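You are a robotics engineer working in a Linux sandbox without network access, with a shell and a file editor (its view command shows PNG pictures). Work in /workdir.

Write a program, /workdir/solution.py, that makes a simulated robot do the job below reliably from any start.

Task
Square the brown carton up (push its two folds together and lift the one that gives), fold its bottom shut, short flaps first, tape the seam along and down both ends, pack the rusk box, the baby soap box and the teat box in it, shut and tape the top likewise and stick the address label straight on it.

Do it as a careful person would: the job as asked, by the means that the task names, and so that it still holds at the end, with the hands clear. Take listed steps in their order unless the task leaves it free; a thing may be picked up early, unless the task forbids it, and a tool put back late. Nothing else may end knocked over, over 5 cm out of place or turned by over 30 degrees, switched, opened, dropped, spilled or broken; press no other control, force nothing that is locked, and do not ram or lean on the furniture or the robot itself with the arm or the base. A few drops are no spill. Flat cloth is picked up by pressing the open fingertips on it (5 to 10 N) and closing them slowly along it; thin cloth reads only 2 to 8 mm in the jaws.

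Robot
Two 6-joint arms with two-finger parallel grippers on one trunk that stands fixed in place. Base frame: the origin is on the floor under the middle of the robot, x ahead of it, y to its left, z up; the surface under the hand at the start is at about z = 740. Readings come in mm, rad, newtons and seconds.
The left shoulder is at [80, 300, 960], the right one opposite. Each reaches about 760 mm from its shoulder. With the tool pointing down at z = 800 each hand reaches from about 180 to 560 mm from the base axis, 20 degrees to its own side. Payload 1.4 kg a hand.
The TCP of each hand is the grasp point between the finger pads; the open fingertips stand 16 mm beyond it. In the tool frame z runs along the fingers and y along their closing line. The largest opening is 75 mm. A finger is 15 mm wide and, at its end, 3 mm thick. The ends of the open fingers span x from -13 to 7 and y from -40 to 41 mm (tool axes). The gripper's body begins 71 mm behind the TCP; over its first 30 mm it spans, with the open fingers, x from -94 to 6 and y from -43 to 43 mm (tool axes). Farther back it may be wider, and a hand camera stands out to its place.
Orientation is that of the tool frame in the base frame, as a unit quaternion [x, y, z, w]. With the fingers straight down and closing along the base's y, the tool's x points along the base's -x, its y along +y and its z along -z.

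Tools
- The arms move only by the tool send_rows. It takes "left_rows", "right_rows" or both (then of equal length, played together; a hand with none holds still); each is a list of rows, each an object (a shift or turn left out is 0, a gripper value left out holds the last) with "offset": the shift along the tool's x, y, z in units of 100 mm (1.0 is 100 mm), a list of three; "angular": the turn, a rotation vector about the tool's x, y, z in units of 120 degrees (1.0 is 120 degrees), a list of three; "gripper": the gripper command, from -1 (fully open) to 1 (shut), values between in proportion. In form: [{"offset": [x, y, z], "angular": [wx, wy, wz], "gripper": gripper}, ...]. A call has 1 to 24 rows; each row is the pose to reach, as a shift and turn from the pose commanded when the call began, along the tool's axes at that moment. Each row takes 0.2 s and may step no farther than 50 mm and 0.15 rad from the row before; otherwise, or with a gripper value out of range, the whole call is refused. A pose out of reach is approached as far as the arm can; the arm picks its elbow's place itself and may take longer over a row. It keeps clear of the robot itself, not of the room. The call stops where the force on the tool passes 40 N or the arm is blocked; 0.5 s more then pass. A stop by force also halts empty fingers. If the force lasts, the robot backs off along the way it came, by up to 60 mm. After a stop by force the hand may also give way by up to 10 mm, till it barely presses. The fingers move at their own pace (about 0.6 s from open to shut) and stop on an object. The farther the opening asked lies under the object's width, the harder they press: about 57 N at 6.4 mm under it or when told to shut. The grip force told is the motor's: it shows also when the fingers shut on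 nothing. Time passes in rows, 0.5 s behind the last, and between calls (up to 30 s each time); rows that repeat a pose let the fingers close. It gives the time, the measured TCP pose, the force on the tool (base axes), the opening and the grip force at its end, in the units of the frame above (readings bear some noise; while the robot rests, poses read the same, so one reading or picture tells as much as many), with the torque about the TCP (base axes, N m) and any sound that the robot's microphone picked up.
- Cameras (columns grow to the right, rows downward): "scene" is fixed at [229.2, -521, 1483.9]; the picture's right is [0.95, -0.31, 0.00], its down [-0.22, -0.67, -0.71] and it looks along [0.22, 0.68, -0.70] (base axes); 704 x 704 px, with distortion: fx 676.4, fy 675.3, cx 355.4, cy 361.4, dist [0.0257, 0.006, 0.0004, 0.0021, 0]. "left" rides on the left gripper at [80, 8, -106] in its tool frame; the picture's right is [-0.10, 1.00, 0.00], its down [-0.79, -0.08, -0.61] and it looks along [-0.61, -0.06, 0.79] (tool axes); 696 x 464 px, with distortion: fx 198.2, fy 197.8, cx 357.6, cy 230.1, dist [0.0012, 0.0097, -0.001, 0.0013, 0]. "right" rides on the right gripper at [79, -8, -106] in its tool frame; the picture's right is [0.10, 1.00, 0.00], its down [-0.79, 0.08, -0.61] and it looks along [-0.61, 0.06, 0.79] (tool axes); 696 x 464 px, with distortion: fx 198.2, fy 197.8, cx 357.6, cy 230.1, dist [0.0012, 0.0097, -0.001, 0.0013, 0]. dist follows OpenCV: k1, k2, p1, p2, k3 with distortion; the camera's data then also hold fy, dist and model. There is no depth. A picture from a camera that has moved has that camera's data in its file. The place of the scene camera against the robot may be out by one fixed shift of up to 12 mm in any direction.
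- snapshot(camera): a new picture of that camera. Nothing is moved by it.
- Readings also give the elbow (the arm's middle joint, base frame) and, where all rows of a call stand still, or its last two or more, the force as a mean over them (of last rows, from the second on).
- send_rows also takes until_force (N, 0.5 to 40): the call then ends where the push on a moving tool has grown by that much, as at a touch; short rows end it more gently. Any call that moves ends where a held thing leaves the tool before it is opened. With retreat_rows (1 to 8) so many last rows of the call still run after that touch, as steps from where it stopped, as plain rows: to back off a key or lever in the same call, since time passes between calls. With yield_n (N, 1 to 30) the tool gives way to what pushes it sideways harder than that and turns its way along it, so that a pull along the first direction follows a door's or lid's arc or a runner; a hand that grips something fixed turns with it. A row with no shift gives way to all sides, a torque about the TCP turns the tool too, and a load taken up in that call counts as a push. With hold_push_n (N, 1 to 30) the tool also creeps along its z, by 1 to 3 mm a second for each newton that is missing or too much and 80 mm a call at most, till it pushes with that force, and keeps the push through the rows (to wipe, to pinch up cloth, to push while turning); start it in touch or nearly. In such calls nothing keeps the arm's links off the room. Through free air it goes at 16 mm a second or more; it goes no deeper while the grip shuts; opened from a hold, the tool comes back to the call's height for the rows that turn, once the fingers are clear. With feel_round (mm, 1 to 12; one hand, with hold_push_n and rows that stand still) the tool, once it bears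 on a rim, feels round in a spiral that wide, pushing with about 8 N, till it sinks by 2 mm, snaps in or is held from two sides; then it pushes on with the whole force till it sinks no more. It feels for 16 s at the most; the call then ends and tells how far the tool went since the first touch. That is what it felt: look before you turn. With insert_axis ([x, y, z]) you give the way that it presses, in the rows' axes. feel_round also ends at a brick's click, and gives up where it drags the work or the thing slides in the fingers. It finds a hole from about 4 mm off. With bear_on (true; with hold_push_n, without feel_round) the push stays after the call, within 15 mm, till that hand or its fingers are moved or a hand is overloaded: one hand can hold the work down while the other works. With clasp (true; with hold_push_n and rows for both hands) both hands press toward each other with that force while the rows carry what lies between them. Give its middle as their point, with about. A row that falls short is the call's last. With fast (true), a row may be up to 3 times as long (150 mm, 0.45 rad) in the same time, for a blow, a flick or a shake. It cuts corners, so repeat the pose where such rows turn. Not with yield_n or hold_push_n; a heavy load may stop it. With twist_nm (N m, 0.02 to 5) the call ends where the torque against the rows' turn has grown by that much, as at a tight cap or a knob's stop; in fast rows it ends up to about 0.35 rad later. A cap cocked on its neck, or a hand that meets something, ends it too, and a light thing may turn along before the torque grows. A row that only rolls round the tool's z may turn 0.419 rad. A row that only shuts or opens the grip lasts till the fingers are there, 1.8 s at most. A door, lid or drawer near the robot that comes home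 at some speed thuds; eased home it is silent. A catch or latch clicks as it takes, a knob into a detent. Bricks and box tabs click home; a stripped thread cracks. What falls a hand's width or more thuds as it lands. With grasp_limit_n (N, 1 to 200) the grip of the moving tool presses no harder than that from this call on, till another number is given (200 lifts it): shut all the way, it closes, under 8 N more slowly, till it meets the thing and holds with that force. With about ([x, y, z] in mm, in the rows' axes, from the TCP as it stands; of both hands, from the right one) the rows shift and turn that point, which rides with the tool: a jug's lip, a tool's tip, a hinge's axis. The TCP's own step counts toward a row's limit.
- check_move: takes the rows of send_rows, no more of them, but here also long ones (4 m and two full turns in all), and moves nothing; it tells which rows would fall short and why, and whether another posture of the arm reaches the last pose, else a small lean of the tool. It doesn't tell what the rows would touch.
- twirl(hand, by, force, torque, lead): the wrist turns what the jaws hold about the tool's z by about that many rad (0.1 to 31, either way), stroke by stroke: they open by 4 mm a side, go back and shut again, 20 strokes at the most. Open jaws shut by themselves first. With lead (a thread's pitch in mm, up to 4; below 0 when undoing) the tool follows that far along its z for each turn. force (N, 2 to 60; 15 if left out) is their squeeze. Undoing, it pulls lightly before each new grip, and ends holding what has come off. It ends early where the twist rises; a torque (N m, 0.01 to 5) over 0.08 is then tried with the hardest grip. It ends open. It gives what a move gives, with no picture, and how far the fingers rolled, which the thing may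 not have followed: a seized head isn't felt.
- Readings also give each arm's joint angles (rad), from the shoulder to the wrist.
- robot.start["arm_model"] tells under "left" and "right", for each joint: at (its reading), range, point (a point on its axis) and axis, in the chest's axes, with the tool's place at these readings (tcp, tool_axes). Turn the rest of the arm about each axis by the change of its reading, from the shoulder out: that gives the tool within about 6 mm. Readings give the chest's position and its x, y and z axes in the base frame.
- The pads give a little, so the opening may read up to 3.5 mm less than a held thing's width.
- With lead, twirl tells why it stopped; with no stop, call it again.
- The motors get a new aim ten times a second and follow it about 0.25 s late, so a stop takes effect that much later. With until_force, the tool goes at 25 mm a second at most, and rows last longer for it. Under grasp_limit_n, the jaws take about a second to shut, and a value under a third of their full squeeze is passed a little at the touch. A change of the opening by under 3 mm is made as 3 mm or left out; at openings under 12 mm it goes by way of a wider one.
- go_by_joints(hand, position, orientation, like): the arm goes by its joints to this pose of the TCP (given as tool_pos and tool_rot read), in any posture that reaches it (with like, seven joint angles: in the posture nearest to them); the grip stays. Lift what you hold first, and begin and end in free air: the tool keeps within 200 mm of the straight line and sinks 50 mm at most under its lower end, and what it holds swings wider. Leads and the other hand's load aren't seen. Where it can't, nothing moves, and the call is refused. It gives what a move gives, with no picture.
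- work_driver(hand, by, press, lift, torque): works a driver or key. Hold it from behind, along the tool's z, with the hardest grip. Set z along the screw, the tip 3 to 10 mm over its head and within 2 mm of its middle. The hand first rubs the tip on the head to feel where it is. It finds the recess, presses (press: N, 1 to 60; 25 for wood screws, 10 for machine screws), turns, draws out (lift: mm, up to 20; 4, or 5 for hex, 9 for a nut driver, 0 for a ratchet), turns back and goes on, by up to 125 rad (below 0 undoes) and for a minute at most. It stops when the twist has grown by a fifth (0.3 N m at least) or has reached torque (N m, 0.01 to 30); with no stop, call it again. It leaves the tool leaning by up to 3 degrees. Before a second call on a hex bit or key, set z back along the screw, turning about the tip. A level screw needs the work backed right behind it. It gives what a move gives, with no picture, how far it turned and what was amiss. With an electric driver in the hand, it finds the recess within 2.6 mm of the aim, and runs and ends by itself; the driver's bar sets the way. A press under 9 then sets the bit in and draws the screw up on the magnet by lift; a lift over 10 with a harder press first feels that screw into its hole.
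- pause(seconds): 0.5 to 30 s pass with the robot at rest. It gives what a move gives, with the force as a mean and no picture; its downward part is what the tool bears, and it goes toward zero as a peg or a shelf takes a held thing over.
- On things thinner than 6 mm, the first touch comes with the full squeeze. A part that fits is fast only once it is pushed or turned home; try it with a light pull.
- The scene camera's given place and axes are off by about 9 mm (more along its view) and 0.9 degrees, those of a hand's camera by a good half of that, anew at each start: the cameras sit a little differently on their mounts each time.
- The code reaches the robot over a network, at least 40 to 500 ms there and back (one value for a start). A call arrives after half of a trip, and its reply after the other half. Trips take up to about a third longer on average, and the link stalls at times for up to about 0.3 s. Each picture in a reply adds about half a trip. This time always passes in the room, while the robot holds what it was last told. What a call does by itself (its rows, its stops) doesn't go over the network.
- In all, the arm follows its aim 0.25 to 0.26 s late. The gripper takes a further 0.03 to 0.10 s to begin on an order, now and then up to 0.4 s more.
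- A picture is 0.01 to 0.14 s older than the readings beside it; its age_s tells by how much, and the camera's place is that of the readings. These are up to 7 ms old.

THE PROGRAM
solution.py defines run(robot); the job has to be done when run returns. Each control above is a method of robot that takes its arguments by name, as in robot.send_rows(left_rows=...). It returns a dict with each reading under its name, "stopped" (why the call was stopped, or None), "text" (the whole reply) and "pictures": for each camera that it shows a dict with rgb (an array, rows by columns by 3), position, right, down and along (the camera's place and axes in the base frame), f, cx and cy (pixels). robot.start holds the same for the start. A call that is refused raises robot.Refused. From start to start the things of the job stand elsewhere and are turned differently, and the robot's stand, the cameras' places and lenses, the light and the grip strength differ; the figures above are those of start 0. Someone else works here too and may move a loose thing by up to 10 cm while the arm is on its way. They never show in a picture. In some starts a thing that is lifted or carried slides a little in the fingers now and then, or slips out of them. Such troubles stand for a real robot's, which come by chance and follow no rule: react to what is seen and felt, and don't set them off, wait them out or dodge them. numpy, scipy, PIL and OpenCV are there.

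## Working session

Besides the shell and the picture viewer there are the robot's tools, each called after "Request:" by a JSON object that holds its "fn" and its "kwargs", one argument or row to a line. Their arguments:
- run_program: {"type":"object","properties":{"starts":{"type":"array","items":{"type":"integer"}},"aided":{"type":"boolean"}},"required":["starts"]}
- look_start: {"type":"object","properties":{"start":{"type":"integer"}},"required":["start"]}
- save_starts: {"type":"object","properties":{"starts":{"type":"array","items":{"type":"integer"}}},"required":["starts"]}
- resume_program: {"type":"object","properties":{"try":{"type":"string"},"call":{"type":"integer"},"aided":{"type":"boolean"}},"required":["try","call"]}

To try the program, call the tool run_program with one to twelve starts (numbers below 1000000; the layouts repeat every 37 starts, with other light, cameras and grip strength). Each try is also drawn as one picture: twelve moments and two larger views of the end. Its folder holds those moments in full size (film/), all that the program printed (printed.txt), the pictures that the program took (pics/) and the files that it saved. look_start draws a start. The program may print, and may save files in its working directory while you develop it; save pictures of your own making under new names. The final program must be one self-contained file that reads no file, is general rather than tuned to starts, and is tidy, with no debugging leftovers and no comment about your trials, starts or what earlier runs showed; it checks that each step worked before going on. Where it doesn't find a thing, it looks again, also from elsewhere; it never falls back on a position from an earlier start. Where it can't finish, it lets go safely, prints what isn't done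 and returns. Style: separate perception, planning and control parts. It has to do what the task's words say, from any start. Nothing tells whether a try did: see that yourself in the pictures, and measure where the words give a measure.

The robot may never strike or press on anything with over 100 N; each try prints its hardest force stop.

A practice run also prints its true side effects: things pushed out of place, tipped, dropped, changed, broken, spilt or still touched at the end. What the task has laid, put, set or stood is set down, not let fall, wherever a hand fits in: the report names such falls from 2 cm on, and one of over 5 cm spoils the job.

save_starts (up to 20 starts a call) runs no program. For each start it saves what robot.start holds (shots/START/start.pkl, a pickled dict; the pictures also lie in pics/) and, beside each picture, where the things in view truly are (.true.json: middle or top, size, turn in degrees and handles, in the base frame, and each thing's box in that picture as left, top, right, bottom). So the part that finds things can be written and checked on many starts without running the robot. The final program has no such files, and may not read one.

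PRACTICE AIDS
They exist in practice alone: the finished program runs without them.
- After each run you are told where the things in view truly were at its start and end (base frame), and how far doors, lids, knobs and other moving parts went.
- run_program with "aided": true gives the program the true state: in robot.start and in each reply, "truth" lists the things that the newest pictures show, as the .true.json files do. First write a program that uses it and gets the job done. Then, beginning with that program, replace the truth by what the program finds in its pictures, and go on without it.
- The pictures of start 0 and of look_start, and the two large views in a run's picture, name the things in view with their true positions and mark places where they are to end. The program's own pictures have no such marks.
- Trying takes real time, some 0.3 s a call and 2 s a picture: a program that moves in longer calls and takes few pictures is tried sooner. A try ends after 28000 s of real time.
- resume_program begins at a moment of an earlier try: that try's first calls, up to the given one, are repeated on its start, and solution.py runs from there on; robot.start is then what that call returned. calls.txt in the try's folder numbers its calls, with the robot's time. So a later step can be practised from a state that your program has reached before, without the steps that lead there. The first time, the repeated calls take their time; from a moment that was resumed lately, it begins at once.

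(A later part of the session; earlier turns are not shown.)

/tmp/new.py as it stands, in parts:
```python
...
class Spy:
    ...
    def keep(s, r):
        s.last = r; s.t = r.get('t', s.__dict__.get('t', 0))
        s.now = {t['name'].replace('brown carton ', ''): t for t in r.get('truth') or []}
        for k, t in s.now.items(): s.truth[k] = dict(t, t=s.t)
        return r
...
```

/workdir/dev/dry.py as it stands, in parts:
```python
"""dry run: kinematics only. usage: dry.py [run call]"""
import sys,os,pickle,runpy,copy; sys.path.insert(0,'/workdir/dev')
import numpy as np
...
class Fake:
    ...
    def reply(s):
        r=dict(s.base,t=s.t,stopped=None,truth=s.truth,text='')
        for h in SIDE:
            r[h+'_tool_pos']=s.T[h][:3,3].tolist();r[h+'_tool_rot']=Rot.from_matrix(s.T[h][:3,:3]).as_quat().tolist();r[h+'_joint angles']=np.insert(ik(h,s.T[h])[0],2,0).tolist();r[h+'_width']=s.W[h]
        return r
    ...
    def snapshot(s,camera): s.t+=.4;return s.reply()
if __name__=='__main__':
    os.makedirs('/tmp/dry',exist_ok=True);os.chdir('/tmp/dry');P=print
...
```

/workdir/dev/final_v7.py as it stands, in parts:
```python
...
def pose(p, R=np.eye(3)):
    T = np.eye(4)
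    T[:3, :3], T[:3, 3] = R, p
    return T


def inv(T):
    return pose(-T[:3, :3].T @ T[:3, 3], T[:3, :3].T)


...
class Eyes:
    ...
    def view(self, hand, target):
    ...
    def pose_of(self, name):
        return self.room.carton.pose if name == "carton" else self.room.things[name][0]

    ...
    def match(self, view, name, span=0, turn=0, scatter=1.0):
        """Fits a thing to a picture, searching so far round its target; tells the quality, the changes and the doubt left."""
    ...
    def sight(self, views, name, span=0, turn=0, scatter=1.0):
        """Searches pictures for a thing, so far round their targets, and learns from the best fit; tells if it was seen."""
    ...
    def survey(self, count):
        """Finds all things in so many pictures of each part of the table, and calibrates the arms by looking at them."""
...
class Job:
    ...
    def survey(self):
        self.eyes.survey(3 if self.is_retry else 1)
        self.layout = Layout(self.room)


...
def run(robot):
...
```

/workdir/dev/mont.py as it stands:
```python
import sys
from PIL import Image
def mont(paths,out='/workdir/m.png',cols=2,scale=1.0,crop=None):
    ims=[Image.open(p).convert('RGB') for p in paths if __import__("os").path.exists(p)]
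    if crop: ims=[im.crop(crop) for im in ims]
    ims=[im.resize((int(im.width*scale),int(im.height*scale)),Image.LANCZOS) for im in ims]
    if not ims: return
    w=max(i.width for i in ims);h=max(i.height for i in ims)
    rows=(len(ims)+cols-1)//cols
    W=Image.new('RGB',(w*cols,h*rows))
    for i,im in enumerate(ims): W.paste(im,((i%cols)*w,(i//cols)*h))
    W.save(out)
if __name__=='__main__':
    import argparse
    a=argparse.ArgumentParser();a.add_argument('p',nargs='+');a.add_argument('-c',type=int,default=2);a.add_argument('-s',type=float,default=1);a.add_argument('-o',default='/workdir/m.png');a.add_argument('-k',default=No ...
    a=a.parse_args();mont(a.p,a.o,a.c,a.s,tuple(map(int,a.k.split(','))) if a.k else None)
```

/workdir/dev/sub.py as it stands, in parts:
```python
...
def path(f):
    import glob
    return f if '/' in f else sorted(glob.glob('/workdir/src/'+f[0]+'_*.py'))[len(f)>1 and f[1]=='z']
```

Request:
{"fn": "run_program", "kwargs": {
  "starts": [324561],
  "aided": true
}}

```text
start 324561: the program ran to its end; ended at 357 s after 162 calls; force stops 0; side effects: none; picture: runs/150_start324561/film.png
truly, at the start (base frame, mm): rusk box middle [376.0, 226.0, 760.0], turned -96.0 degrees; brown carton inside top [441.0, 5.0, 818.0], turned -90.0 degrees; baby soap box middle [491.0, 220.0, 756.0], turned -90.0 degrees; teat box middle [441.0, 380.0, 760.0], turned -68.0 degrees; address label middle [620.0, 240.0, 815.0], turned -90.0 degrees; brown carton front bottom flap middle [397.0, 5.0, 742.0], turned to 0.0 degrees (shut 90.0, open 0.0); brown carton back bottom flap middle [397.0, -145.0, 751.0], turned to 0.0 degrees (shut 90.0, open 0.0); brown carton left bottom flap middle [401.0, 40.0,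 748.0], turned to 0.0 degrees (shut 90.0, open 0.0); brown carton right bottom flap middle [401.0, -180.0, 744.0], turned to -0.0 degrees (shut 90.0, open 0.0); brown carton back wall middle [486.0, -145.0, 751.0], turned to 178.0 degrees (shut 90.0, open 0.0); brown carton left wall middle [486.0, 40.0, 748.0], turned to 2.0 degrees (shut 90.0, open 0.0); brown carton right wall middle [486.0, -180.0, 744.0], turned to 2.0 degrees (shut 90.0, open 0.0); brown carton front top flap middle [575.0, 5.0, 742.0], turned to 0.0 degrees (shut 90.0, open 0.0); brown carton back top flap middle [575.0, -145.0, 751.0], turned to 0.0 degrees (shut 90.0, open 0.0); brown carton left top flap middle [571.0, 40.0, 748.0], turned to 0.0 degrees (shut 90.0, open 0.0); label feeder middle [646.0, 240.0, 777.0], turned -90.0 degrees
truly, at the end (base frame, mm): brown carton middle [386.0, -102.0, 866.0], turned -43.0 degrees; rusk box middle [376.0, 226.0, 760.0], turned -96.0 degrees; brown carton inside top [439.0, -46.0, 911.0], turned -43.0 degrees; baby soap box middle [491.0, 220.0, 756.0], turned -90.0 degrees; address label middle [620.0, 240.0, 815.0], turned -90.0 degrees; brown carton back bottom flap middle [474.0, -15.0, 940.0], turned to 52.4 degrees (shut 90.0, open 0.0); brown carton left bottom flap middle [386.0, 2.0, 915.0], turned to 87.9 degrees (shut 90.0, open 0.0); brown carton right bottom flap middle [495.0, -97.0, 914.0], turned to 88.4 degrees (shut 90.0, open 0.0); brown carton front bottom flap middle [403.0, -85.0, 947.0], turned to 38.9 degrees (shut 90.0, open 0.0); brown carton back wall middle [495.0, 7.0, 866.0], turned to 91.8 degrees (shut 90.0, open 0.0); brown carton right wall middle [522.0, -124.0, 866.0], turned to 88.2 degrees (shut 90.0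, open 0.0); brown carton back top flap middle [494.0, 6.0, 778.0], turned to 1.2 degrees (shut 90.0, open 0.0); brown carton right top flap middle [522.0, -124.0, 782.0], turned to -0.0 degrees (shut 90.0, open 0.0); brown carton front top flap middle [387.0, -102.0, 778.0], turned to 0.7 degrees (shut 90.0, open 0.0); carton leaflet middle [839.0, -12.0, 873.0], turned -90.0 degrees; label feeder middle [646.0, 240.0, 777.0], turned -90.0 degrees
truly, parts that move: brown carton front bottom flap turns from 90 (shut) to 0 (open) degrees: 0 at the start, 0 to 78.5 on the way, 38.9 at the end; brown carton back bottom flap turns from 90 (shut) to 0 (open) degrees: 0 at the start, -1.3 to 90.3 on the way, 52.4 at the end; brown carton left bottom flap turns from 90 (shut) to 0 (open) degrees: 0 at the start, -8.8 to 159.8 on the way, 87.9 at the end; brown carton right bottom flap turns from 90 (shut) to 0 (open) degrees: -0 at the start, -0.1 to 91.2 on the way, 88.4 at the end; brown carton back wall turns from 90 (shut) to 0 (open) degrees: 178 at the start, 45 to 178 on the way, 91.8 at the end; brown carton left wall turns from 90 (shut) to 0 (open) degrees: 2 at the start, 2 to 135 on the way, 88.2 at the end; brown carton right wall turns from 90 (shut) to 0 (open) degrees: 2 at the start, 2 to 135 on the way, 88.2 at the end; brown carton front top flap turns from 90 (shut) to 0 (open) degrees: 0 at the start, -1 to 1.1 on the way, 0.7 at the end
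```

```bash
cd /workdir && cp dev/final_v7.py solution.py; cut -c1-150 runs/150_start324561/log.txt | grep -vE "^\[[0-9]+\] [0-9]" | head -90
```

```text
@16 survey r rusk [37,59,57,11,17,0] [6,-1,0]-2 
@16 survey r baby [26,47,0,0,0,0] [5,-3,0]-2 
@16 survey r teat [40,43,0,0,0,0] [9,-4,0]-1 
@16 survey r labe [16,59,18,17,21,13] [-2,-5,0]-1 
@16 survey r gun [0,0,0,50,57,0] [4,8,0]1 
@16 survey r cart [0,13,38,38,11,0] [1,-6,0]~5 
place pack [360,-42] 185 [25,72]
place turn [435,-45] 138 [38,118,28,36,17,48,29]
place stan [435,-45] 138 [118,18,66,63,77]
place clos [465,-72] 133 [69,124,13,32,30,71]
place gun_ [400,-440] 85 [26,85,47]
place home [504,-395] 182 [50,62]
== find the things: call 41 t 108
== make room: call 41 t 108
@44 square_up r cart [38,38,18,16,18,19,9,15] [-2,-1,0]~1 [88,0,0,0,0]
table 740.7348602428965
table 742.7714089617319
@69 square_up l cart [36,38,19,20,22,4] [0,-8,-3]~12 [0,0,0,0,0]
== square the carton up: call 69 t 178
@71 stand_on_top l cart [41,18,9,6] [2,-3,-1]~2 [8,-2,0,0,0]
@74 glance stand_on_top l cart [47,47,12,23] [0,0] [2,-3,-1]~2
[200] down lw=80 d[-4,1,0] 0.0deg t90
[204] stood lw=80 d[-3,1,0] 0.0deg t90
== stand it on its top: call 80 t 204
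@82 take_gun r gun [56,55] [-1,-3,0]-1 
@85 glance take_gun r gun [52] [2,1] [-1,-3,0]-1
gun roll 0.0 22.0
lowered 0 1.5
@97 set_down r gun [53,53] [0,0,0]-1 
== fetch the tape gun: call 98 t 232
@101 fold_end r cart [34,34,13,9,11,12] [0,-1,0]~2 [10,1,-2,0,2]
@103 hold_far_short_flap r cart [31,21,15,11,9,7] [0,-4,0]~2 [9,2,0,1,2]
@106 glance hold_far_short_flap r cart [35,14,18,35,13] [0,1] [0,-4,0]~2
[260] pinched Le[-2,2,2]F[1,0,-3] w2.5 w2.5 lw=80 d[-2,2,0] 0.5deg t90
[262] carried Le[-3,4,1]F[1,-1,-3] lb=-9 lw=88 rb=10 d[-5,3,0] 1.0deg t90
[268] near short 16 miss 5 Le[-14,12,-5]F[4,-2,-1] Re[6,-3,4]F[-1,2,-2] lb=12 lw=88 rb=10 d[-3,3,0] 1.0deg t90
[269] near short 32 miss 3 Le[-16,13,-7]F[4,-3,-1] Re[7,-4,4]F[-1,2,-2] lb=32 lw=88 rb=10 d[-2,3,0] 1.0deg t90
[271] near short 48 miss 2 Le[-12,10,-6]F[4,-2,-2] Re[7,-5,3]F[-1,2,-1] lb=48 lw=88 rb=10 d[1,3,0] 1.0deg t90
[273] near short 64 miss 4 Le[-12,9,-7]F[4,-2,-2] Re[5,-4,3]F[-1,2,-1] lb=68 lw=88 rb=10 d[1,3,0] 1.0deg t90
[275] near short 80 miss 3 Le[-6,4,-1]F[3,-2,-4] Re[4,-2,2]F[0,1,-1] lb=81 lw=88 rb=11 d[2,4,0] 1.0deg t90
[281] shut Le[2,-7,4]F[1,1,-2] Re[4,-2,2]F[0,1,-1] lb=83 lw=88 rb=11 d[2,4,0] 1.0deg t90
[283] near short 100 miss 3 Le[2,-10,5]F[1,2,-2] lb=102 lw=90 rb=11 d[1,5,0] 1.0deg t90
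[287] near short 130 miss 5 Le[8,-7,4]F[-1,1,-1] Re[-4,3,-1]F[2,-1,-1] lb=133 lw=89 rb=11 d[0,6,0] 1.0deg t90
[289] near short 163 miss 3 Le[11,-9,3]F[-2,1,-1] Re[-8,6,-2]F[3,-2,-1] lb=160 lw=89 rb=11 d[0,6,0] 1.0deg t90
[299] pinched Re[-6,3,-2]F[2,-1,0] w2.5 w2.5 lb=87 lw=87 rb=11 d[5,4,0] 2.0deg t90
[300] far long 0 Re[-6,2,-2]F[2,-1,-1] lb=87 lw=88 rb=12 d[6,4,0] 2.0deg t90
[305] far short 20 miss 4 Le[-3,5,-7]F[4,-4,-2] Re[16,-12,4]F[-4,5,-1] lb=87 lw=87 rb=19 d[4,2,0] 0.0deg t90
[307] far short 36 miss 2 Le[-4,4,-7]F[3,-3,-1] Re[16,-12,3]F[-4,5,-1] lb=87 lw=87 rb=37 d[3,2,0] 0.0deg t90
[308] far short 54 miss 2 Le[-2,3,-5]F[3,-3,-2] Re[16,-11,4]F[-3,5,-3] lb=87 lw=87 rb=54 d[3,2,0] 0.0deg t90
[311] far short 72 miss 4 Le[0,4,-3]F[2,-3,-1] Re[19,-12,9]F[-2,7,-9] lb=87 lw=88 rb=68 d[3,3,0] -1.0deg t90
[312] far short 90 miss 1 Le[2,4,0]F[1,-2,-1] Re[17,-9,9]F[-1,5,-9] lb=87 lw=87 rb=90 d[2,5,0] -1.0deg t90
[317] far long 58 Re[16,-8,7]F[-2,5,-7] bb=57 lb=87 lw=87 rb=91 d[3,3,0] 0.0deg t90
[321] far long 65.0 bb=64 lb=87 lw=87 rb=89 d[6,0,2] -1.0deg t89
[327] pressed Re[5,4,8]F[1,0,-7] bb=65 lb=87 lw=88 rb=89 d[5,0,0] 0.0deg t90
[330] left it Re[5,3,7]F[1,0,-6] bb=66 lb=87 lw=88 rb=89 d[5,0,0] 0.0deg t90
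[342] pinched Re[10,7,11]F[0,0,-9] w2.5 w0.0 bb=90 lb=90 lw=87 rb=90 d[1,0,0] 0.0deg t90
[347] near long 80 Re[11,8,11]F[0,0,-9] bb=90 fb=78 lb=90 lw=88 rb=90 d[2,1,0] -1.0deg t90
[350] near long 40.0 Re[11,8,11]F[0,0,-8] bb=90 fb=39 lb=90 lw=88 rb=90 d[2,1,0] -1.0deg t90
[353] left it Re[11,8,11]F[0,0,-8] bb=90 fb=39 lb=90 lw=88 rb=90 d[1,2,0] -1.0deg t90
== fold the bottom: call 162 t 357
```

```bash
cd /workdir && grep -n "^class Calibration" -A48 src/b_arm.py; grep -n "^class View" -A26 src/e_vision.py; grep -n "^def fit" -A62 src/e_vision.py; cat runs/149_start324561/pics/005_left.json; head -3 dev/sq.py dev/vis.py dev/see.py | cut -c1-200
```

```text
99:class Calibration:
100-    """How an arm truly differs from its readings: the joints' offsets, a shift of its base, a shift and turn of its camera."""
101-
102-    SPREAD = np.array([0.5, 0.6, 0.8, 3.5, 2, 2, 2, 2, 2, 3.5, 3.5, 3.5, 0.35, 0.35, 0.35])
103-
104-    def __init__(self, hand, errors=np.zeros(15)):
105-        self.hand, self.errors, self.offsets = hand, errors, np.radians(errors[:6])
106-        home = pose(arm_base(hand) + 220 * X, down())
107-        self.shift = errors[6:9] + (home - tool_pose(hand, joints(hand, home) + self.offsets))[:3, 3]
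108-
109-    def nudged(self, change):
110-        return Calibration(self.hand, self.errors + change)
111-
112-    def true(self, reading):
113-        return moved(tool_pose(self.hand, joints(self.hand, reading) + self.offsets), self.shift)
114-
115-    def camera(self, reading, given):
116-        return self.true(reading) @ inv(reading) @ given @ nudged(np.eye(4), self.errors[9:])
117-
118-    def command(self, T):
119-        """What to command for the true pose T; at a joint's limit only the fingertips' place is made good."""
120-        for T in tipped_outward(self.hand, T):
121-            q = joints(self.hand, moved(T, -self.shift)) - self.offsets
122-            if q[2] > ELBOW_BEND + 0.15:
123-                break
124-        for _ in range(8):
125-            command = tool_pose(self.hand, np.clip(q, JOINT_LOW + 0.02, JOINT_HIGH - 0.02))
126-            miss = tip_of(T) - tip_of(self.true(command))
127-            if np.linalg.norm(miss) < 0.2:
128-                break
129-            q = joints(self.hand, moved(command, miss))
130-        if np.linalg.norm(miss) > 8:
131-            raise Trouble(f"out of the {self.hand} arm's reach")
132-        return command
133-
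134-
135-def hand_balls(opening):
136-    """The hand as rows of x, y, z and radius in the tool frame."""
137-    balls = []
138-    for z, thick, x0 in ((15, 1.5, -8), (5, 3.5, -13), (-10, 6.5, -20), (-25, 12, -33), (-40, 18, -52), (-55, 24, -78)):
139-        for x in np.linspace(x0, 7, 2 if z > -20 else 4):
140-            balls += [(x, side * (opening / 2 + y), z, 0) for side in (-1, 1) for y in (0, thick)]
141-    balls += [(x, y, z, 0) for z in (-71, -101) for x in np.linspace(-94, 6, 5) for y in np.linspace(-50, 50, 5)]
142-    balls += [(-44, 0, z, 35) for z in (-120, -145, -170)] + [(x, 0, x / 6 - 125, 6) for x in (10, 35, 60)]
143-    return np.array(balls + [(84, 0, -112, 20)], float)
144-
145-
146-def arm_balls(hand, q, tool_balls):
147-    """Centres (rows of q x balls x 3) and radii of the balls that cover a hand and its arm."""
3:class View:
4-    """A hand camera's picture of a target point, with the balls that cover the robot, in the camera's frame."""
5-
6-    def __init__(self, picture, calibration, reading, balls, target):
7-        self.rgb, self.hand, self.reading, self.target = picture["rgb"], calibration.hand, reading, target
8-        self.tone = cv2.GaussianBlur(np.log(self.rgb.astype(np.float32) + 20), (0, 0), 0.7)
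9-        self.given = pose(picture["position"], frame(picture["along"], picture["right"]))
10-        self.camera = calibration.camera(reading, self.given)
11-        self.centres, self.radii = app(inv(self.camera), balls[0]), balls[1]
12-        self.focal, self.middle = (picture["f"], picture.get("fy", picture["f"])), (picture["cx"], picture["cy"])
13-        self.distortion = picture.get("dist", np.zeros(5))
14-
15-    def nudged(self, change):
16-        other = copy.copy(self)
17-        other.camera = nudged(self.camera, change)
18-        return other
19-
20-    def pixels(self, points):
21-        x, y, depth = np.moveaxis(app(inv(self.camera), points), -1, 0)
22-        x, y = np.clip([x, y] / np.maximum(depth, 0.001), -3, 3)
23-        k1, k2, p1, p2, k3 = self.distortion
24-        r = x * x + y * y
25-        radial = 1 + r * (k1 + r * (k2 + r * k3))
26-        bent = [x * radial + 2 * p1 * x * y + p2 * (r + 2 * x * x), y * radial + p1 * (r + 2 * y * y) + 2 * p2 * x * y]
27-        return np.stack(bent, -1) * self.focal + self.middle
28-
29-    def shows(self, points, blocks):
83:def fit_round(view, shape, screens, root, state, scatter):
84-    """One search for the state that lays a shape's lines on the picture's edges.
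85-
86-    root @ state gives the shape's numbers and, last, the camera's six; a priori the state is standard normal.
87-    The search starts from states strewn by 'scatter'.  It tells the best, its information matrix and its quality.
88-    """
89-    def projected(s):
90-        return view.nudged(root[-6:] @ s).pixels(pieces_of(shape(root[:-6] @ s)[0], counts))
91-
92-    lines, blocks = shape(root[:-6] @ state)
93-    counts = 1 + (np.linalg.norm(lines[:, 1] - lines[:, 0], axis=1) / 16).astype(int)
94-    ends = projected(state)
95-    lengths = np.linalg.norm(ends[:, 1] - ends[:, 0], axis=1)
96-    used = view.nudged(root[-6:] @ state).shows(pieces_of(lines, counts).mean(1), blocks + screens) & (lengths > 1)
97-    if used.sum() < 8:
98-        return state, np.eye(len(state)), 0.0
99-    shifts = np.stack([(projected(state + step) - ends)[used].mean(1) * 100 for step in np.eye(len(state)) / 100], -1)
100-    reach = int(8 + min(2.5 * scatter * np.median(np.linalg.norm(shifts, axis=-1)), 50))
101-    normals, edges = view.edge_profiles(ends[used], reach)
102-    slopes, worth = (shifts * normals[..., None]).sum(1), np.minimum(lengths[used] / 8, 1)
103-    rows, grid = np.arange(len(edges)), np.arange(-reach, reach + 0.1, 0.5)
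104-    moves = np.random.default_rng(0).normal(size=(6 * reach - 47, len(state))) * scatter
105-    moves[0] = 0
106-    for width in np.geomspace(1 + reach / 10, 1, 10):
107-        kernel = np.exp(-((grid[:, None] - grid) / width) ** 2 / 2)
108-        mass = edges @ kernel + 1e-9
109-        at = np.clip(np.rint(2 * (moves @ slopes.T + reach)), 0, len(grid) - 1).astype(int)
110-        weights = (mass / (mass + 0.3))[rows, at] * worth / width ** 2 / 2
111-        information = (slopes.T * weights[:, None]) @ slopes + np.eye(len(state))
112-        pulls = (weights * (edges * grid @ kernel / mass)[rows, at]) @ slopes - state
113-        moves = np.linalg.solve(information, pulls[..., None])[..., 0]
114-    beyond_chance = mass - cv2.blur(mass, (25, 1))
115-    support = beyond_chance[rows, at] @ worth - ((state + moves) ** 2).sum(1) / 6
116-    best = support.argmax()
117-    return state + moves[best], information[best], support[best] / (worth.sum() + 2)
118-
119-
120:def fit(view, shape, screens, doubt, scatter):
121-    """The numbers that lay a shape (a function of them, giving lines and blocks) on the picture, their covariance and quality."""
122-    values, vectors = np.linalg.eigh(doubt)
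123-    root = (vectors * np.sqrt(np.abs(values)))[:, values > 1e-6]
124-    state = np.zeros(root.shape[1])
125-    for share in (1, 0.3, 0, 0):
126-        state, information, quality = fit_round(view, shape, screens, root, state, share * scatter)
127-    return root @ state, root @ np.linalg.solve(information, root.T), quality
128-
129-
130-def grain(image):
131-    """How clear an edge there is at each pixel, split by its direction into two signed parts."""
132-    dy, dx = np.gradient(np.atleast_3d(image), axis=(0, 1))
133-    power = (dx * dx + dy * dy).sum(-1)
134-    scale = power + cv2.blur(power, (11, 11)) + 0.0003
135-    return [cv2.GaussianBlur(part.sum(-1) / scale, (0, 0), 1) for part in (dx * dx - dy * dy, 2 * dx * dy)]
136-
137-
138-def tinted(tone, tint, brightness):
139-    hue, saturation, value = cv2.split(cv2.cvtColor(np.exp(tone) - 19, cv2.COLOR_RGB2HSV))
140-    (mid_hue, hue_range), (pale, strong), dim = tint
141-    return (abs(wrap(hue - mid_hue)) < hue_range) & (pale <= saturation) & (saturation < strong) & (value > dim * brightness)
142-
143-
144-def likely_places(view, top, outline, tint, screens, span, turns, cell=3.0):
145-    """Shifts and turns of a level outline, last known at the pose top, that lay it on edges and on its own colour.
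146-
147-    A thing without a tint is as brown as the table, so for it the edges between browns count most.
148-    """
149-    def response(layer, pattern):
150-        return cv2.filter2D(layer.astype(np.float32), -1, pattern / np.maximum(pattern, 0).sum())[rim:-rim, rim:-rim]
151-
152-    rim = int(np.linalg.norm(np.vstack(outline), axis=1).max() / cell) + 10
153-    ticks = np.arange(-span - rim * cell, span + rim * cell, cell)
154-    shifts = np.stack(np.meshgrid(ticks, ticks, 0.0), -1)[:, :, 0] + (view.target - top[:3, 3]) * (1, 1, 0)
155-    ground = top[:3, 3] + shifts
156-    seen = view.shows(ground.reshape(-1, 3), screens).reshape(ground.shape[:2])
157-    tone = view.sample(view.tone, view.pixels(ground))
158-    coloured = seen & tinted(tone, tint or BROWN, np.percentile(view.rgb.max(-1), 70))
159-    weight = 1 if tint else 0.25 + (cv2.blur(coloured.astype(np.float32), (11, 11)) > 0.75)
160-    layers = [part * seen * weight for part in grain(tone)]
161-    scores = []
162-    for turn in turns:
163-        mask = np.zeros((2 * rim + 1,) * 2, np.float32)
164-        for polygon in outline:
165-            corners = rim + (polygon @ (rot(Z, turn) @ top[:3, :3]).T)[:, :2] / cell
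166-            cv2.fillPoly(mask, [np.rint(16 * corners).astype(np.int32)], 1, shift=4)
167-        mask = cv2.GaussianBlur(mask, (0, 0), 0.8)
168-        edges = sum(cv2.filter2D(layer.astype(np.float32), -1, pattern) for layer, pattern in zip(layers, grain(mask)))
169-        if tint:
170-            colour = np.maximum(response(coloured, mask - cv2.GaussianBlur(mask, (0, 0), 6)) - 0.15, 0) * (response(seen, mask) > 0.75)
171-        else:
172-            colour = response(coloured, mask) > 0.5
173-        scores.append(edges[rim:-rim, rim:-rim] * colour)
174-    scores = np.array(scores)
175-    peaks = np.argwhere((scores == maximum_filter(scores, (3, 9, 9))) & (scores > max(0.4 * scores.max(), 0)))
176-    best = sorted(peaks, key=lambda at: -scores[tuple(at)])
177-    return [np.r_[shifts[rim + row, rim + column], 0, 0, turns[i]] for i, row, column in best]
178-
179-
180-def tape_probes(line, normal):
181-    """Rows of points along a line on the carton: two on the tape, and one on each side of it."""
182-    return np.linspace(*line, 12)[:, None] + np.outer((-5, 5, -50, 50), Y) + normal
{"position": [259.7, 392.3, 1052.0], "right": [0.4277, 0.9023, -0.054], "down": [0.6813, -0.2826, 0.6752], "along": [0.5941, -0.3256, -0.7356], "f": 198.2, "cx": 357.6, "cy": 230.1, "fy": 197.8, "dist": [0.0012, 0.0097, -0.001, 0.0013, 0], "model": "radial", "age_s": 0.048}==> dev/sq.py <==
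"""sq.py SCALE: replay recorded surveys with a spoilt first guess of the calibration"""
import os; os.environ['OMP_NUM_THREADS']=os.environ['OPENBLAS_NUM_THREADS']='1'
from see import *

==> dev/vis.py <==
import numpy as np, cv2, pickle
from kin import *
def load(p): return pickle.load(open(p,'rb'))

==> dev/see.py <==
from lib import *
import os
if os.path.exists("/workdir/m.png"): os.remove("/workdir/m.png")
```

Request:
{"fn": "save_starts", "kwargs": {
  "starts": [324561]
}}

```text
shots/324561: start.pkl, pics/000_scene.true.json, pics/000_right.true.json, pics/000_left.true.json
```

```bash
cd /workdir && cat > dev/replay.py <<'EOF'
"""replay.py RUN [program]: feeds a try's own pictures to the survey"""
import sys,os,glob,json,runpy,pickle; sys.path.insert(0,'/workdir/dev')
import numpy as np, cv2
from dry import Fake, pose
np.set_printoptions(precision=1,suppress=True,linewidth=200)
def cam(j):
    M=np.array([j['right'],j['down'],j['along']]).T; u,_,v=np.linalg.svd(M); return pose(j['position'],u@v)
class Replay(Fake):
    def __init__(s,run):
        Fake.__init__(s,start=run.split('start')[1]); s.pics=sorted(glob.glob(f'/workdir/runs/{run}/pics/*.png'))[3:]; s.k=0
        s.mount={h:np.linalg.inv(s.T[h])@cam(s.base['pictures'][h]) for h in s.T}
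    def snapshot(s,camera):
        f=s.pics[s.k]; s.k+=1; assert camera in f,(camera,f); j=json.load(open(f[:-3]+'json')); keep=s.T[camera]
        s.T[camera]=cam(j)@np.linalg.inv(s.mount[camera]); s.off=np.linalg.norm(keep[:3,3]-s.T[camera][:3,3]); r=s.reply(); s.T[camera]=keep
        if s.off>15: print('  view',s.k,'planned elsewhere',round(s.off))
        return dict(r,pictures={camera:dict(j,rgb=cv2.imread(f)[:,:,::-1].copy())})
def load(run,prog='/workdir/dev/final_v7.py',talk=True):
    g={'__name__':'p'}; exec(open(prog).read(),g); r=Replay(run); job=g['Job'](r); E=g['Eyes']; sight,view,match=E.sight,E.view,E.match
    def v(s,h,t): w=view(s,h,t); w.k=r.k; return w
    def m(s,*a,**k): o=match(s,*a,**k); s.q.append((o[0],a[0].k)); return o
    def sg(s,views,name,*a,**k):
        s.q=[]; ok=sight(s,views,name,*a,**k); q,n=max(s.q); h=[w.hand for w in views if w.k==n][0]; T=s.pose_of(name)
        if talk and ok: print(n,h[0],name[:4],round(100*q),T[:3,3].round().astype(int),round(g['heading'](T[:3,0])),s.arms.calibration[h].errors[:6])
        return ok
    E.sight,E.view,E.match,E.q=sg,v,m,[]
    return g,r,job
if __name__=='__main__':
    g,r,job=load(*sys.argv[1:]); job.survey()
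    for h,c in job.arms.calibration.items(): print(h,c.errors)
    print({k:v[:2,3].round() for k,v in vars(job.layout).items() if isinstance(v,np.ndarray) and v.shape==(4,4)})
EOF
sleep 5; python3 dev/replay.py 149_start324561; python3 - <<'EOF'
import pickle,numpy as np
np.set_printoptions(precision=1,suppress=True,linewidth=200)
for n in (41,162): print(n,pickle.load(open(f'/workdir/runs/150_start324561/state_{n}.pkl','rb'))['errors'])
EOF
```

```text
2 l rusk 54 [381 225 760] 82 [-0.  -0.   0.   0.2 -1.1  0.2]
2 l baby 42 [495 216 756] 88 [-0.  -0.   0.   0.3 -0.9  0.3]
2 l teat 38 [450 375 760] -69 [ 0.  -0.   0.   0.5 -1.1  0.2]
2 l labe 54 [619 234 815] -2 [-0.  -0.   0.   0.9 -0.4  0.4]
5 r gun 51 [ 510 -386  769] 4 [-0.  -0.   0.   0.1 -0.6  0.1]
3 l cart 33 [487 -76 746] -92 [ 0.  -0.1  0.   0.7 -0.   0.1]
2 l labe 60 [617 234 815] -2 [-0.  -0.1  0.   0.8 -0.  -0.1]
2 l rusk 58 [376 227 760] 81 [ 0.  -0.1  0.   0.9 -0.  -0.1]
5 r gun 57 [ 510 -385  769] 3 [-0.  -0.   0.   0.  -0.7  0.2]
3 l rusk 54 [379 224 760] 83 [-0.  -0.2  0.1  0.6 -0.   1.4]
4 r gun 48 [ 509 -382  769] 4 [-0.  -0.  -0.  -0.2 -0.8 -0.6]
2 l baby 47 [492 219 756] 90 [ 0.  -0.2  0.1  0.6 -0.   1.5]
1 l baby 45 [491 218 756] 90 [ 0.  -0.2  0.1  0.5  0.   1.5]
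3 l labe 41 [617 236 815] 0 [ 0.  -0.3  0.1  0.8 -0.1  1.4]
1 l teat 41 [442 377 760] -68 [ 0.  -0.3  0.1  0.7  0.1  1.5]
1 l cart 39 [486 -74 746] -91 [ 0.  -0.3  0.1  0.7  0.1  1.6]
3 l cart 37 [486 -74 746] -91 [ 0.  -0.3  0.2  0.6  0.2  1.6]
2 l teat 38 [442 378 760] -68 [ 0.  -0.3  0.2  0.6  0.1  1.6]
4 r cart 36 [485 -73 746] -91 [-0.4 -0.   0.1  0.1  0.1  2. ]
1 l rusk 38 [375 225 760] 83 [ 0.  -0.2  0.2  0.6  0.2  1.5]
5 r cart 39 [485 -73 746] -91 [-0.4 -0.   0.1  0.1  0.2  2. ]
2 l cart 27 [485 -72 746] -90 [ 0.  -0.3  0.2  0.6  0.1  1.6]
1 l gun 33 [ 502 -397  769] 1 [-0.  -0.3  0.2  0.5  0.1  1.6]
  view 7 planned elsewhere 29
  view 8 planned elsewhere 65
  view 9 planned elsewhere 292
  view 10 planned elsewhere 104
  view 11 planned elsewhere 109
9 r labe 54 [617 238 815] 0 [-0.4  0.6  0.  -0.4  0.1  1.8]
8 r labe 54 [617 238 815] 0 [-0.4  0.7 -0.1 -0.3  0.2  1.6]
11 r gun 52 [ 501 -396  769] 1 [-0.3  0.6 -0.3  0.   0.1  1.9]
8 r baby 52 [490 219 756] 90 [-0.3  0.6 -0.2 -0.   0.1  1.9]
9 r baby 52 [490 219 756] 90 [-0.3  0.7 -0.2 -0.1  0.1  1.9]
7 r baby 50 [490 219 756] 90 [-0.3  0.7 -0.2 -0.1  0.1  1.8]
8 r rusk 50 [376 225 760] 83 [-0.3  0.7 -0.2 -0.1  0.1  1.9]
8 r gun 48 [ 501 -396  769] 2 [-0.3  0.7 -0.2 -0.1  0.1  1.8]
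8 r teat 46 [441 379 760] -68 [-0.3  0.7 -0.2 -0.1  0.1  1.8]
7 r gun 46 [ 501 -396  769] 2 [-0.3  0.7 -0.2 -0.1  0.2  1.7]
10 r gun 45 [ 502 -396  769] 2 [-0.3  0.8 -0.1 -0.3  0.1  1.7]
7 r rusk 45 [376 225 760] 83 [-0.4  0.8 -0.2 -0.3  0.1  1.7]
7 r teat 40 [441 379 760] -68 [-0.4  0.8 -0.2 -0.3  0.2  1.7]
7 r cart 41 [485 -72 746] -90 [-0.4  0.7 -0.2 -0.3  0.2  1.6]
7 r labe 41 [617 237 815] 0 [-0.4  0.7 -0.1 -0.3  0.2  1.6]
8 r cart 34 [485 -72 746] -90 [-0.4  0.7 -0.2 -0.2  0.2  1.6]
9 r cart 35 [485 -72 746] -90 [-0.4  0.8 -0.2 -0.3  0.2  1.5]
10 r cart 36 [485 -72 746] -90 [-0.4  0.8 -0.3 -0.3  0.2  1.5]
11 r cart 28 [485 -72 746] -90 [-0.4  0.8 -0.2 -0.3  0.2  1.6]
  view 12 planned elsewhere 95
  view 13 planned elsewhere 54
  view 14 planned elsewhere 57
15 l labe 64 [618 237 815] 0 [ 0.1 -0.2  0.1  0.5  0.2  1.9]
15 l baby 59 [491 219 756] 90 [ 0.1 -0.3  0.1  0.5  0.2  1.9]
16 l labe 56 [618 238 815] 0 [ 0.2 -0.1  0.3  0.2  0.3  1.9]
15 l rusk 56 [375 225 760] 83 [ 0.2 -0.1  0.3  0.3  0.4  1.9]
16 l baby 55 [490 220 756] 90 [0.1 0.  0.3 0.1 0.4 1.9]
14 l gun 54 [ 502 -396  769] 2 [0.1 0.  0.4 0.1 0.5 1.8]
15 l teat 53 [441 380 760] -68 [0.1 0.  0.3 0.1 0.5 1.9]
16 l rusk 52 [375 225 760] 83 [ 0.1 -0.   0.3  0.2  0.4  1.9]
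12 l labe 50 [617 238 815] 0 [ 0.1 -0.1  0.4  0.3  0.5  1.9]
13 l rusk 51 [375 225 760] 83 [ 0.1 -0.   0.4  0.3  0.5  1.9]
12 l baby 49 [490 220 756] 90 [ 0.1 -0.1  0.3  0.4  0.5  1.9]
16 l teat 49 [441 380 760] -68 [ 0.1 -0.1  0.3  0.3  0.5  1.9]
14 l baby 48 [490 220 756] 90 [ 0.1 -0.1  0.3  0.4  0.6  1.9]
12 l gun 43 [ 502 -395  769] 2 [ 0.1 -0.1  0.3  0.4  0.6  1.9]
12 l teat 44 [441 380 760] -68 [ 0.1 -0.1  0.3  0.5  0.6  1.9]
14 l rusk 43 [375 225 760] 83 [ 0.1 -0.1  0.2  0.5  0.6  1.9]
12 l rusk 43 [375 225 760] 83 [ 0.1 -0.1  0.2  0.6  0.6  1.9]
15 l cart 41 [485 -71 746] -90 [ 0.1 -0.1  0.2  0.5  0.6  1.9]
13 l gun 38 [ 502 -395  769] 2 [ 0.1 -0.1  0.2  0.5  0.6  1.9]
13 l baby 42 [490 220 756] 90 [ 0.1 -0.1  0.2  0.5  0.6  1.9]
12 l cart 37 [485 -72 746] -90 [ 0.2 -0.1  0.   0.7  0.6  2. ]
13 l cart 36 [485 -72 746] -90 [ 0.2 -0.1  0.   0.7  0.7  2. ]
14 l teat 42 [441 380 760] -68 [ 0.2 -0.1  0.   0.7  0.7  2. ]
16 l cart 31 [485 -72 746] -90 [ 0.2 -0.1  0.   0.7  0.7  2. ]
14 l cart 27 [485 -72 746] -90 [ 0.2 -0.2  0.1  0.7  0.7  2. ]
left [ 0.2 -0.2  0.1  0.7  0.7  2.  -0.8  0.3  0.1  3.7  1.3 -9.1  0.1 -0.1 -0.3]
right [-0.3  0.8 -0.2 -0.3  0.2  1.6  0.8 -0.3 -0.7  5.4  0.2  2.1 -0.1  0.4  0.2]
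{'gun_found': array([ 502., -395.]), 'flat': array([485.,   3.]), 'packing': array([360., -42.]), 'bottom': array([435., -45.]), 'standing': array([435., -45.]), 'top': array([465., -72.]), 'gun_rest': array([ 400., -440.]), 'gun_home': array([ 502., -395.])}
41 {'left': array([ 0.3, -0.2,  0.4,  0.3,  0.7,  2.1, -0.8,  0.7,  0.4,  3.9,  1.4, -8.1,  0.2, -0.2, -0.3]), 'right': array([-0.2,  0.1,  0.2, -0.5,  0. ,  1.6,  0.8, -0.7, -1. ,  5.7, -0.7,  3. , -0.1,  0.3,  0.1])}
162 {'left': array([ 0.2, -0.2, -0.3,  1. ,  0.7,  2.1, -0.8,  0.3, -0.3,  3.3,  1.5, -8.7,  0.2, -0.1, -0.2]), 'right': array([-0.2,  0.2,  0.2, -0.5,  0. ,  1.6,  0.7, -0.7, -1.5,  6.1, -1. ,  3.1, -0.1,  0.3,  0.1])}
```

```bash
cd /workdir && python3 dev/mont.py runs/149_start324561/pics/{125_right,128_right,131_right,134_right,163_right,169_left,182_right,185_right,189_left}.png -c 3 -s .7
```

```text
(no output)
```

View /workdir/m.png

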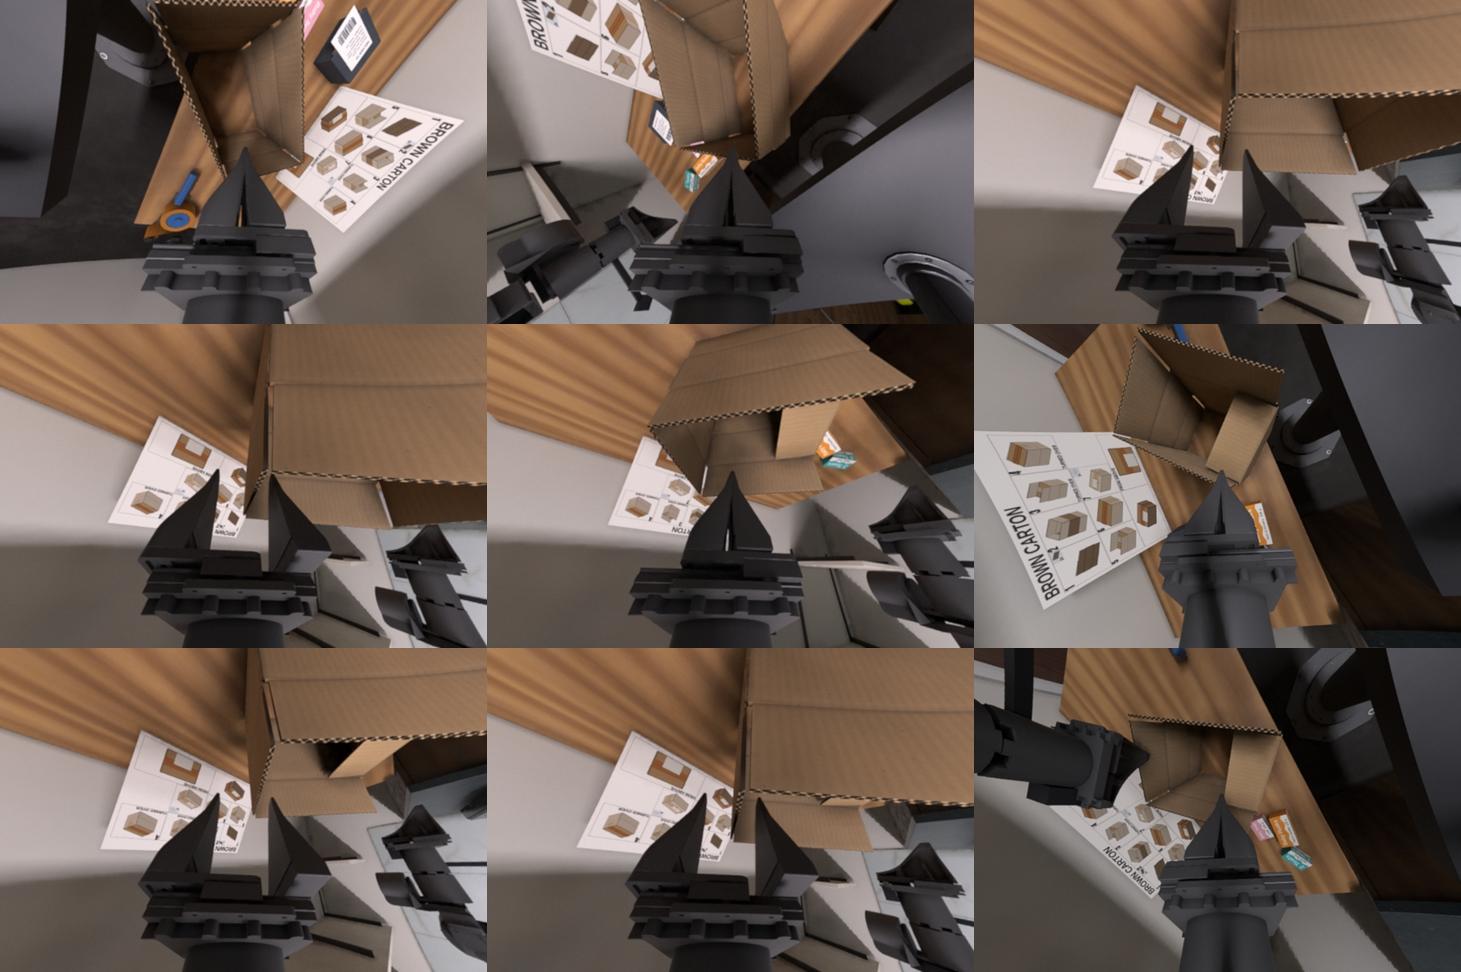

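```bash
cd /workdir && cat > /tmp/t.py <<'EOF'
import sys; sys.path.insert(0,'/workdir/dev')
from replay import *
for run in ('149_start324561','150_start324561'):
    g,r,job=load(run)
    def ray(k):
        f=r.pics[k-1]; h='left' if 'left' in f else 'right'; T=cam(json.load(open(f[:-3]+'json')))@np.linalg.inv(r.mount[h])
        o=g['app'](T,g['CAMERA_PLACE']); d=T[:3,:3]@g['LINE_OF_SIGHT']; z={10:769,11:769,15:815,16:815}.get(k,746)
        return (o+d*(z-o[2])/d[2])[:2].round()
    print(run,*[f'{k}:{ray(k)}' for k in range(1,18)])
EOF
python3 /tmp/t.py; grep -n "def furnish" -B3 -A16 src/c_room.py; sed -n 1,75p src/f_zlayout.py; grep -n "^GOOD_FIT" src/e_vision.py
```

```text
149_start324561 1:[346. 333.] 2:[450. 262.] 3:[451.   4.] 4:[ 398. -133.] 5:[ 379. -428.] 6:[  99. -540.] 7:[467. -68.] 8:[456. -66.] 9:[457. -62.] 10:[ 506. -384.] 11:[ 511. -392.] 12:[452. -59.] 13:[446. -59.] 14:[448. -65.] 15:[615. 238.] 16:[615. 259.] 17:[ 408. -265.]
150_start324561 1:[346. 332.] 2:[449. 263.] 3:[451.   6.] 4:[ 399. -134.] 5:[ 379. -426.] 6:[  99. -540.] 7:[ 481. -101.] 8:[ 474. -100.] 9:[ 477. -103.] 10:[ 518. -383.] 11:[ 528. -385.] 12:[ 480. -115.] 13:[ 484. -110.] 14:[ 482. -117.] 15:[628. 233.] 16:[623. 253.] 17:[ 423. -264.]
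123-        if name == "label":
124-            self.things["feeder"] = block(T @ pose((26, 0, -38)), FEEDER)
125-
126:    def furnish(self):
127-        self.things.update({part: (self.things["label"][0] @ at, half) for part, (at, half) in FITTINGS.items()})
128-
129-    def lay_out(self, name, F):
130-        """Notes a thing as it lies before the work, at the frame F on the table."""
131-        if name == "carton":
132-            self.carton = Carton(lying_pose(F, 2), True, 88)
133-        else:
134-            self.place(name, raised(F, FEEDER[2] if name == "label" else SIZES[name][2] / 2))
135-
136-    def take_out(self, name):
137-        if name == "carton":
138-            self.carton = None
139-        for part in (name, "feeder") if name == "label" else (name,):
140-            self.things.pop(part, None)
141-
142-    def blocks(self, but=()):
# ---------------------------------------- planning: where the work is done

def best_on_grid(middle, margins, enough, shifts, turns):
    """The place round a middle one that leaves most room, up to enough; margins(place) yields distances to spare."""
    def cost(change):
        return np.linalg.norm(change * (1, 1, 1, 3, 3, 3)) / 30

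    best, place = -np.inf, middle
    for change in sorted(np.array([(x, y, 0, 0, 0, turn) for x in shifts for y in shifts for turn in turns]), key=cost):
        least, T = enough, nudged(middle, change)
        if least - cost(change) <= best:
            break
        for spare in margins(T):
            least = min(least, spare)
            if least - cost(change) <= best:
                break
        else:
            best, place = least - cost(change), T
    return place


def best_place(handiest, margins, enough=12, turns=range(-45, 46, 5)):
    rough = best_on_grid(handiest, margins, enough, range(-150, 151, 15), turns)
    layout_note(best_on_grid(rough, margins, enough, range(-12, 13, 4), (0,)), margins)
    return best_on_grid(rough, margins, enough, range(-12, 13, 4), (0,))


def best_touch(hand, touches, way, blocks, enough=np.inf):
    """Of the ways to touch the carton, the first that leaves the arm enough room, or most, while the carton goes this way."""
    return max(touches, key=lambda T: min(margin(hand, [C @ T for C in way], blocks, opening=0), enough))


def bulk(C):
    """The space that the standing carton takes."""
    return block(raised(shadow(C), 125), (2 * END, 2 * (HALF_WIDTH + CARD), 250))


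def shut_block(C):
    return block(C, (2 * END, 2 * (HALF_WIDTH + CARD), 2 * TOP))


def opening_space(F):
    """The space that the flat carton needs to be opened."""
    return block(F @ pose((0, -65, 80)), (2 * (HALF_HEIGHT + FLAP), 400, 160))


class Layout:
    """The places for the stages of the job, each as near to where the arms work best as this room allows."""

    def __init__(self, room):
        self.room, self.gun_found = room, room.things["gun"][0]
        self.fixed = {name: b for name, b in room.things.items() if name not in (*GOODS, "gun", "table")}
        self.fixed["label"] = block(room.things["label"][0], (*SIZES["label"][:2], 20))
        self.flat = footing(room.carton)
        if not self.can_open(self.flat):
            self.flat = best_place(pose((400, -45, TABLE)), self.opening_margins, 16)
        self.packing = best_place(carton_pose((360, -42), 185, False), self.packing_margins)
        self.bottom = best_place(carton_pose((435, -45), 138, True), self.turning_margins)
        self.standing = best_place(self.bottom, self.standing_margins)
        self.top = best_place(carton_pose((465, -72), 138, False), self.closing_margins)
        self.reserved = {"standing": bulk(self.standing), "bottom": bulk(self.bottom), "packing": bulk(self.packing)}
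        self.gun_rest = best_place(pose((400, -440, self.gun_found[2, 3]), rot(Z, -95)), self.gun_margins, 20)
        self.gun_home = best_place(self.gun_found, self.home_margins, 18)

    def on_table(self, T, length, width):
        """How far a rectangle lies inside the table's front edge."""
        return app(inv(self.fixed["label"][0]) @ T, rectangle(0, length, width))[:, 0].min() - TABLE_EDGE

    def can_open(self, F):
        return distance(opening_space(F), {"stand": self.fixed["stand"]}) > 12 and abs(heading(F[:3, 0])) < 25

    def opening_margins(self, F):
        C = lying_pose(F, 90)
        yield self.on_table(F, 64, 220)
        yield distance(opening_space(F), self.fixed)
238:GOOD_FIT = {"carton": 0.18, "gun": 0.28, "label": 0.28, "stuck label": 0.33, **dict.fromkeys(GOODS, 0.25)}
```

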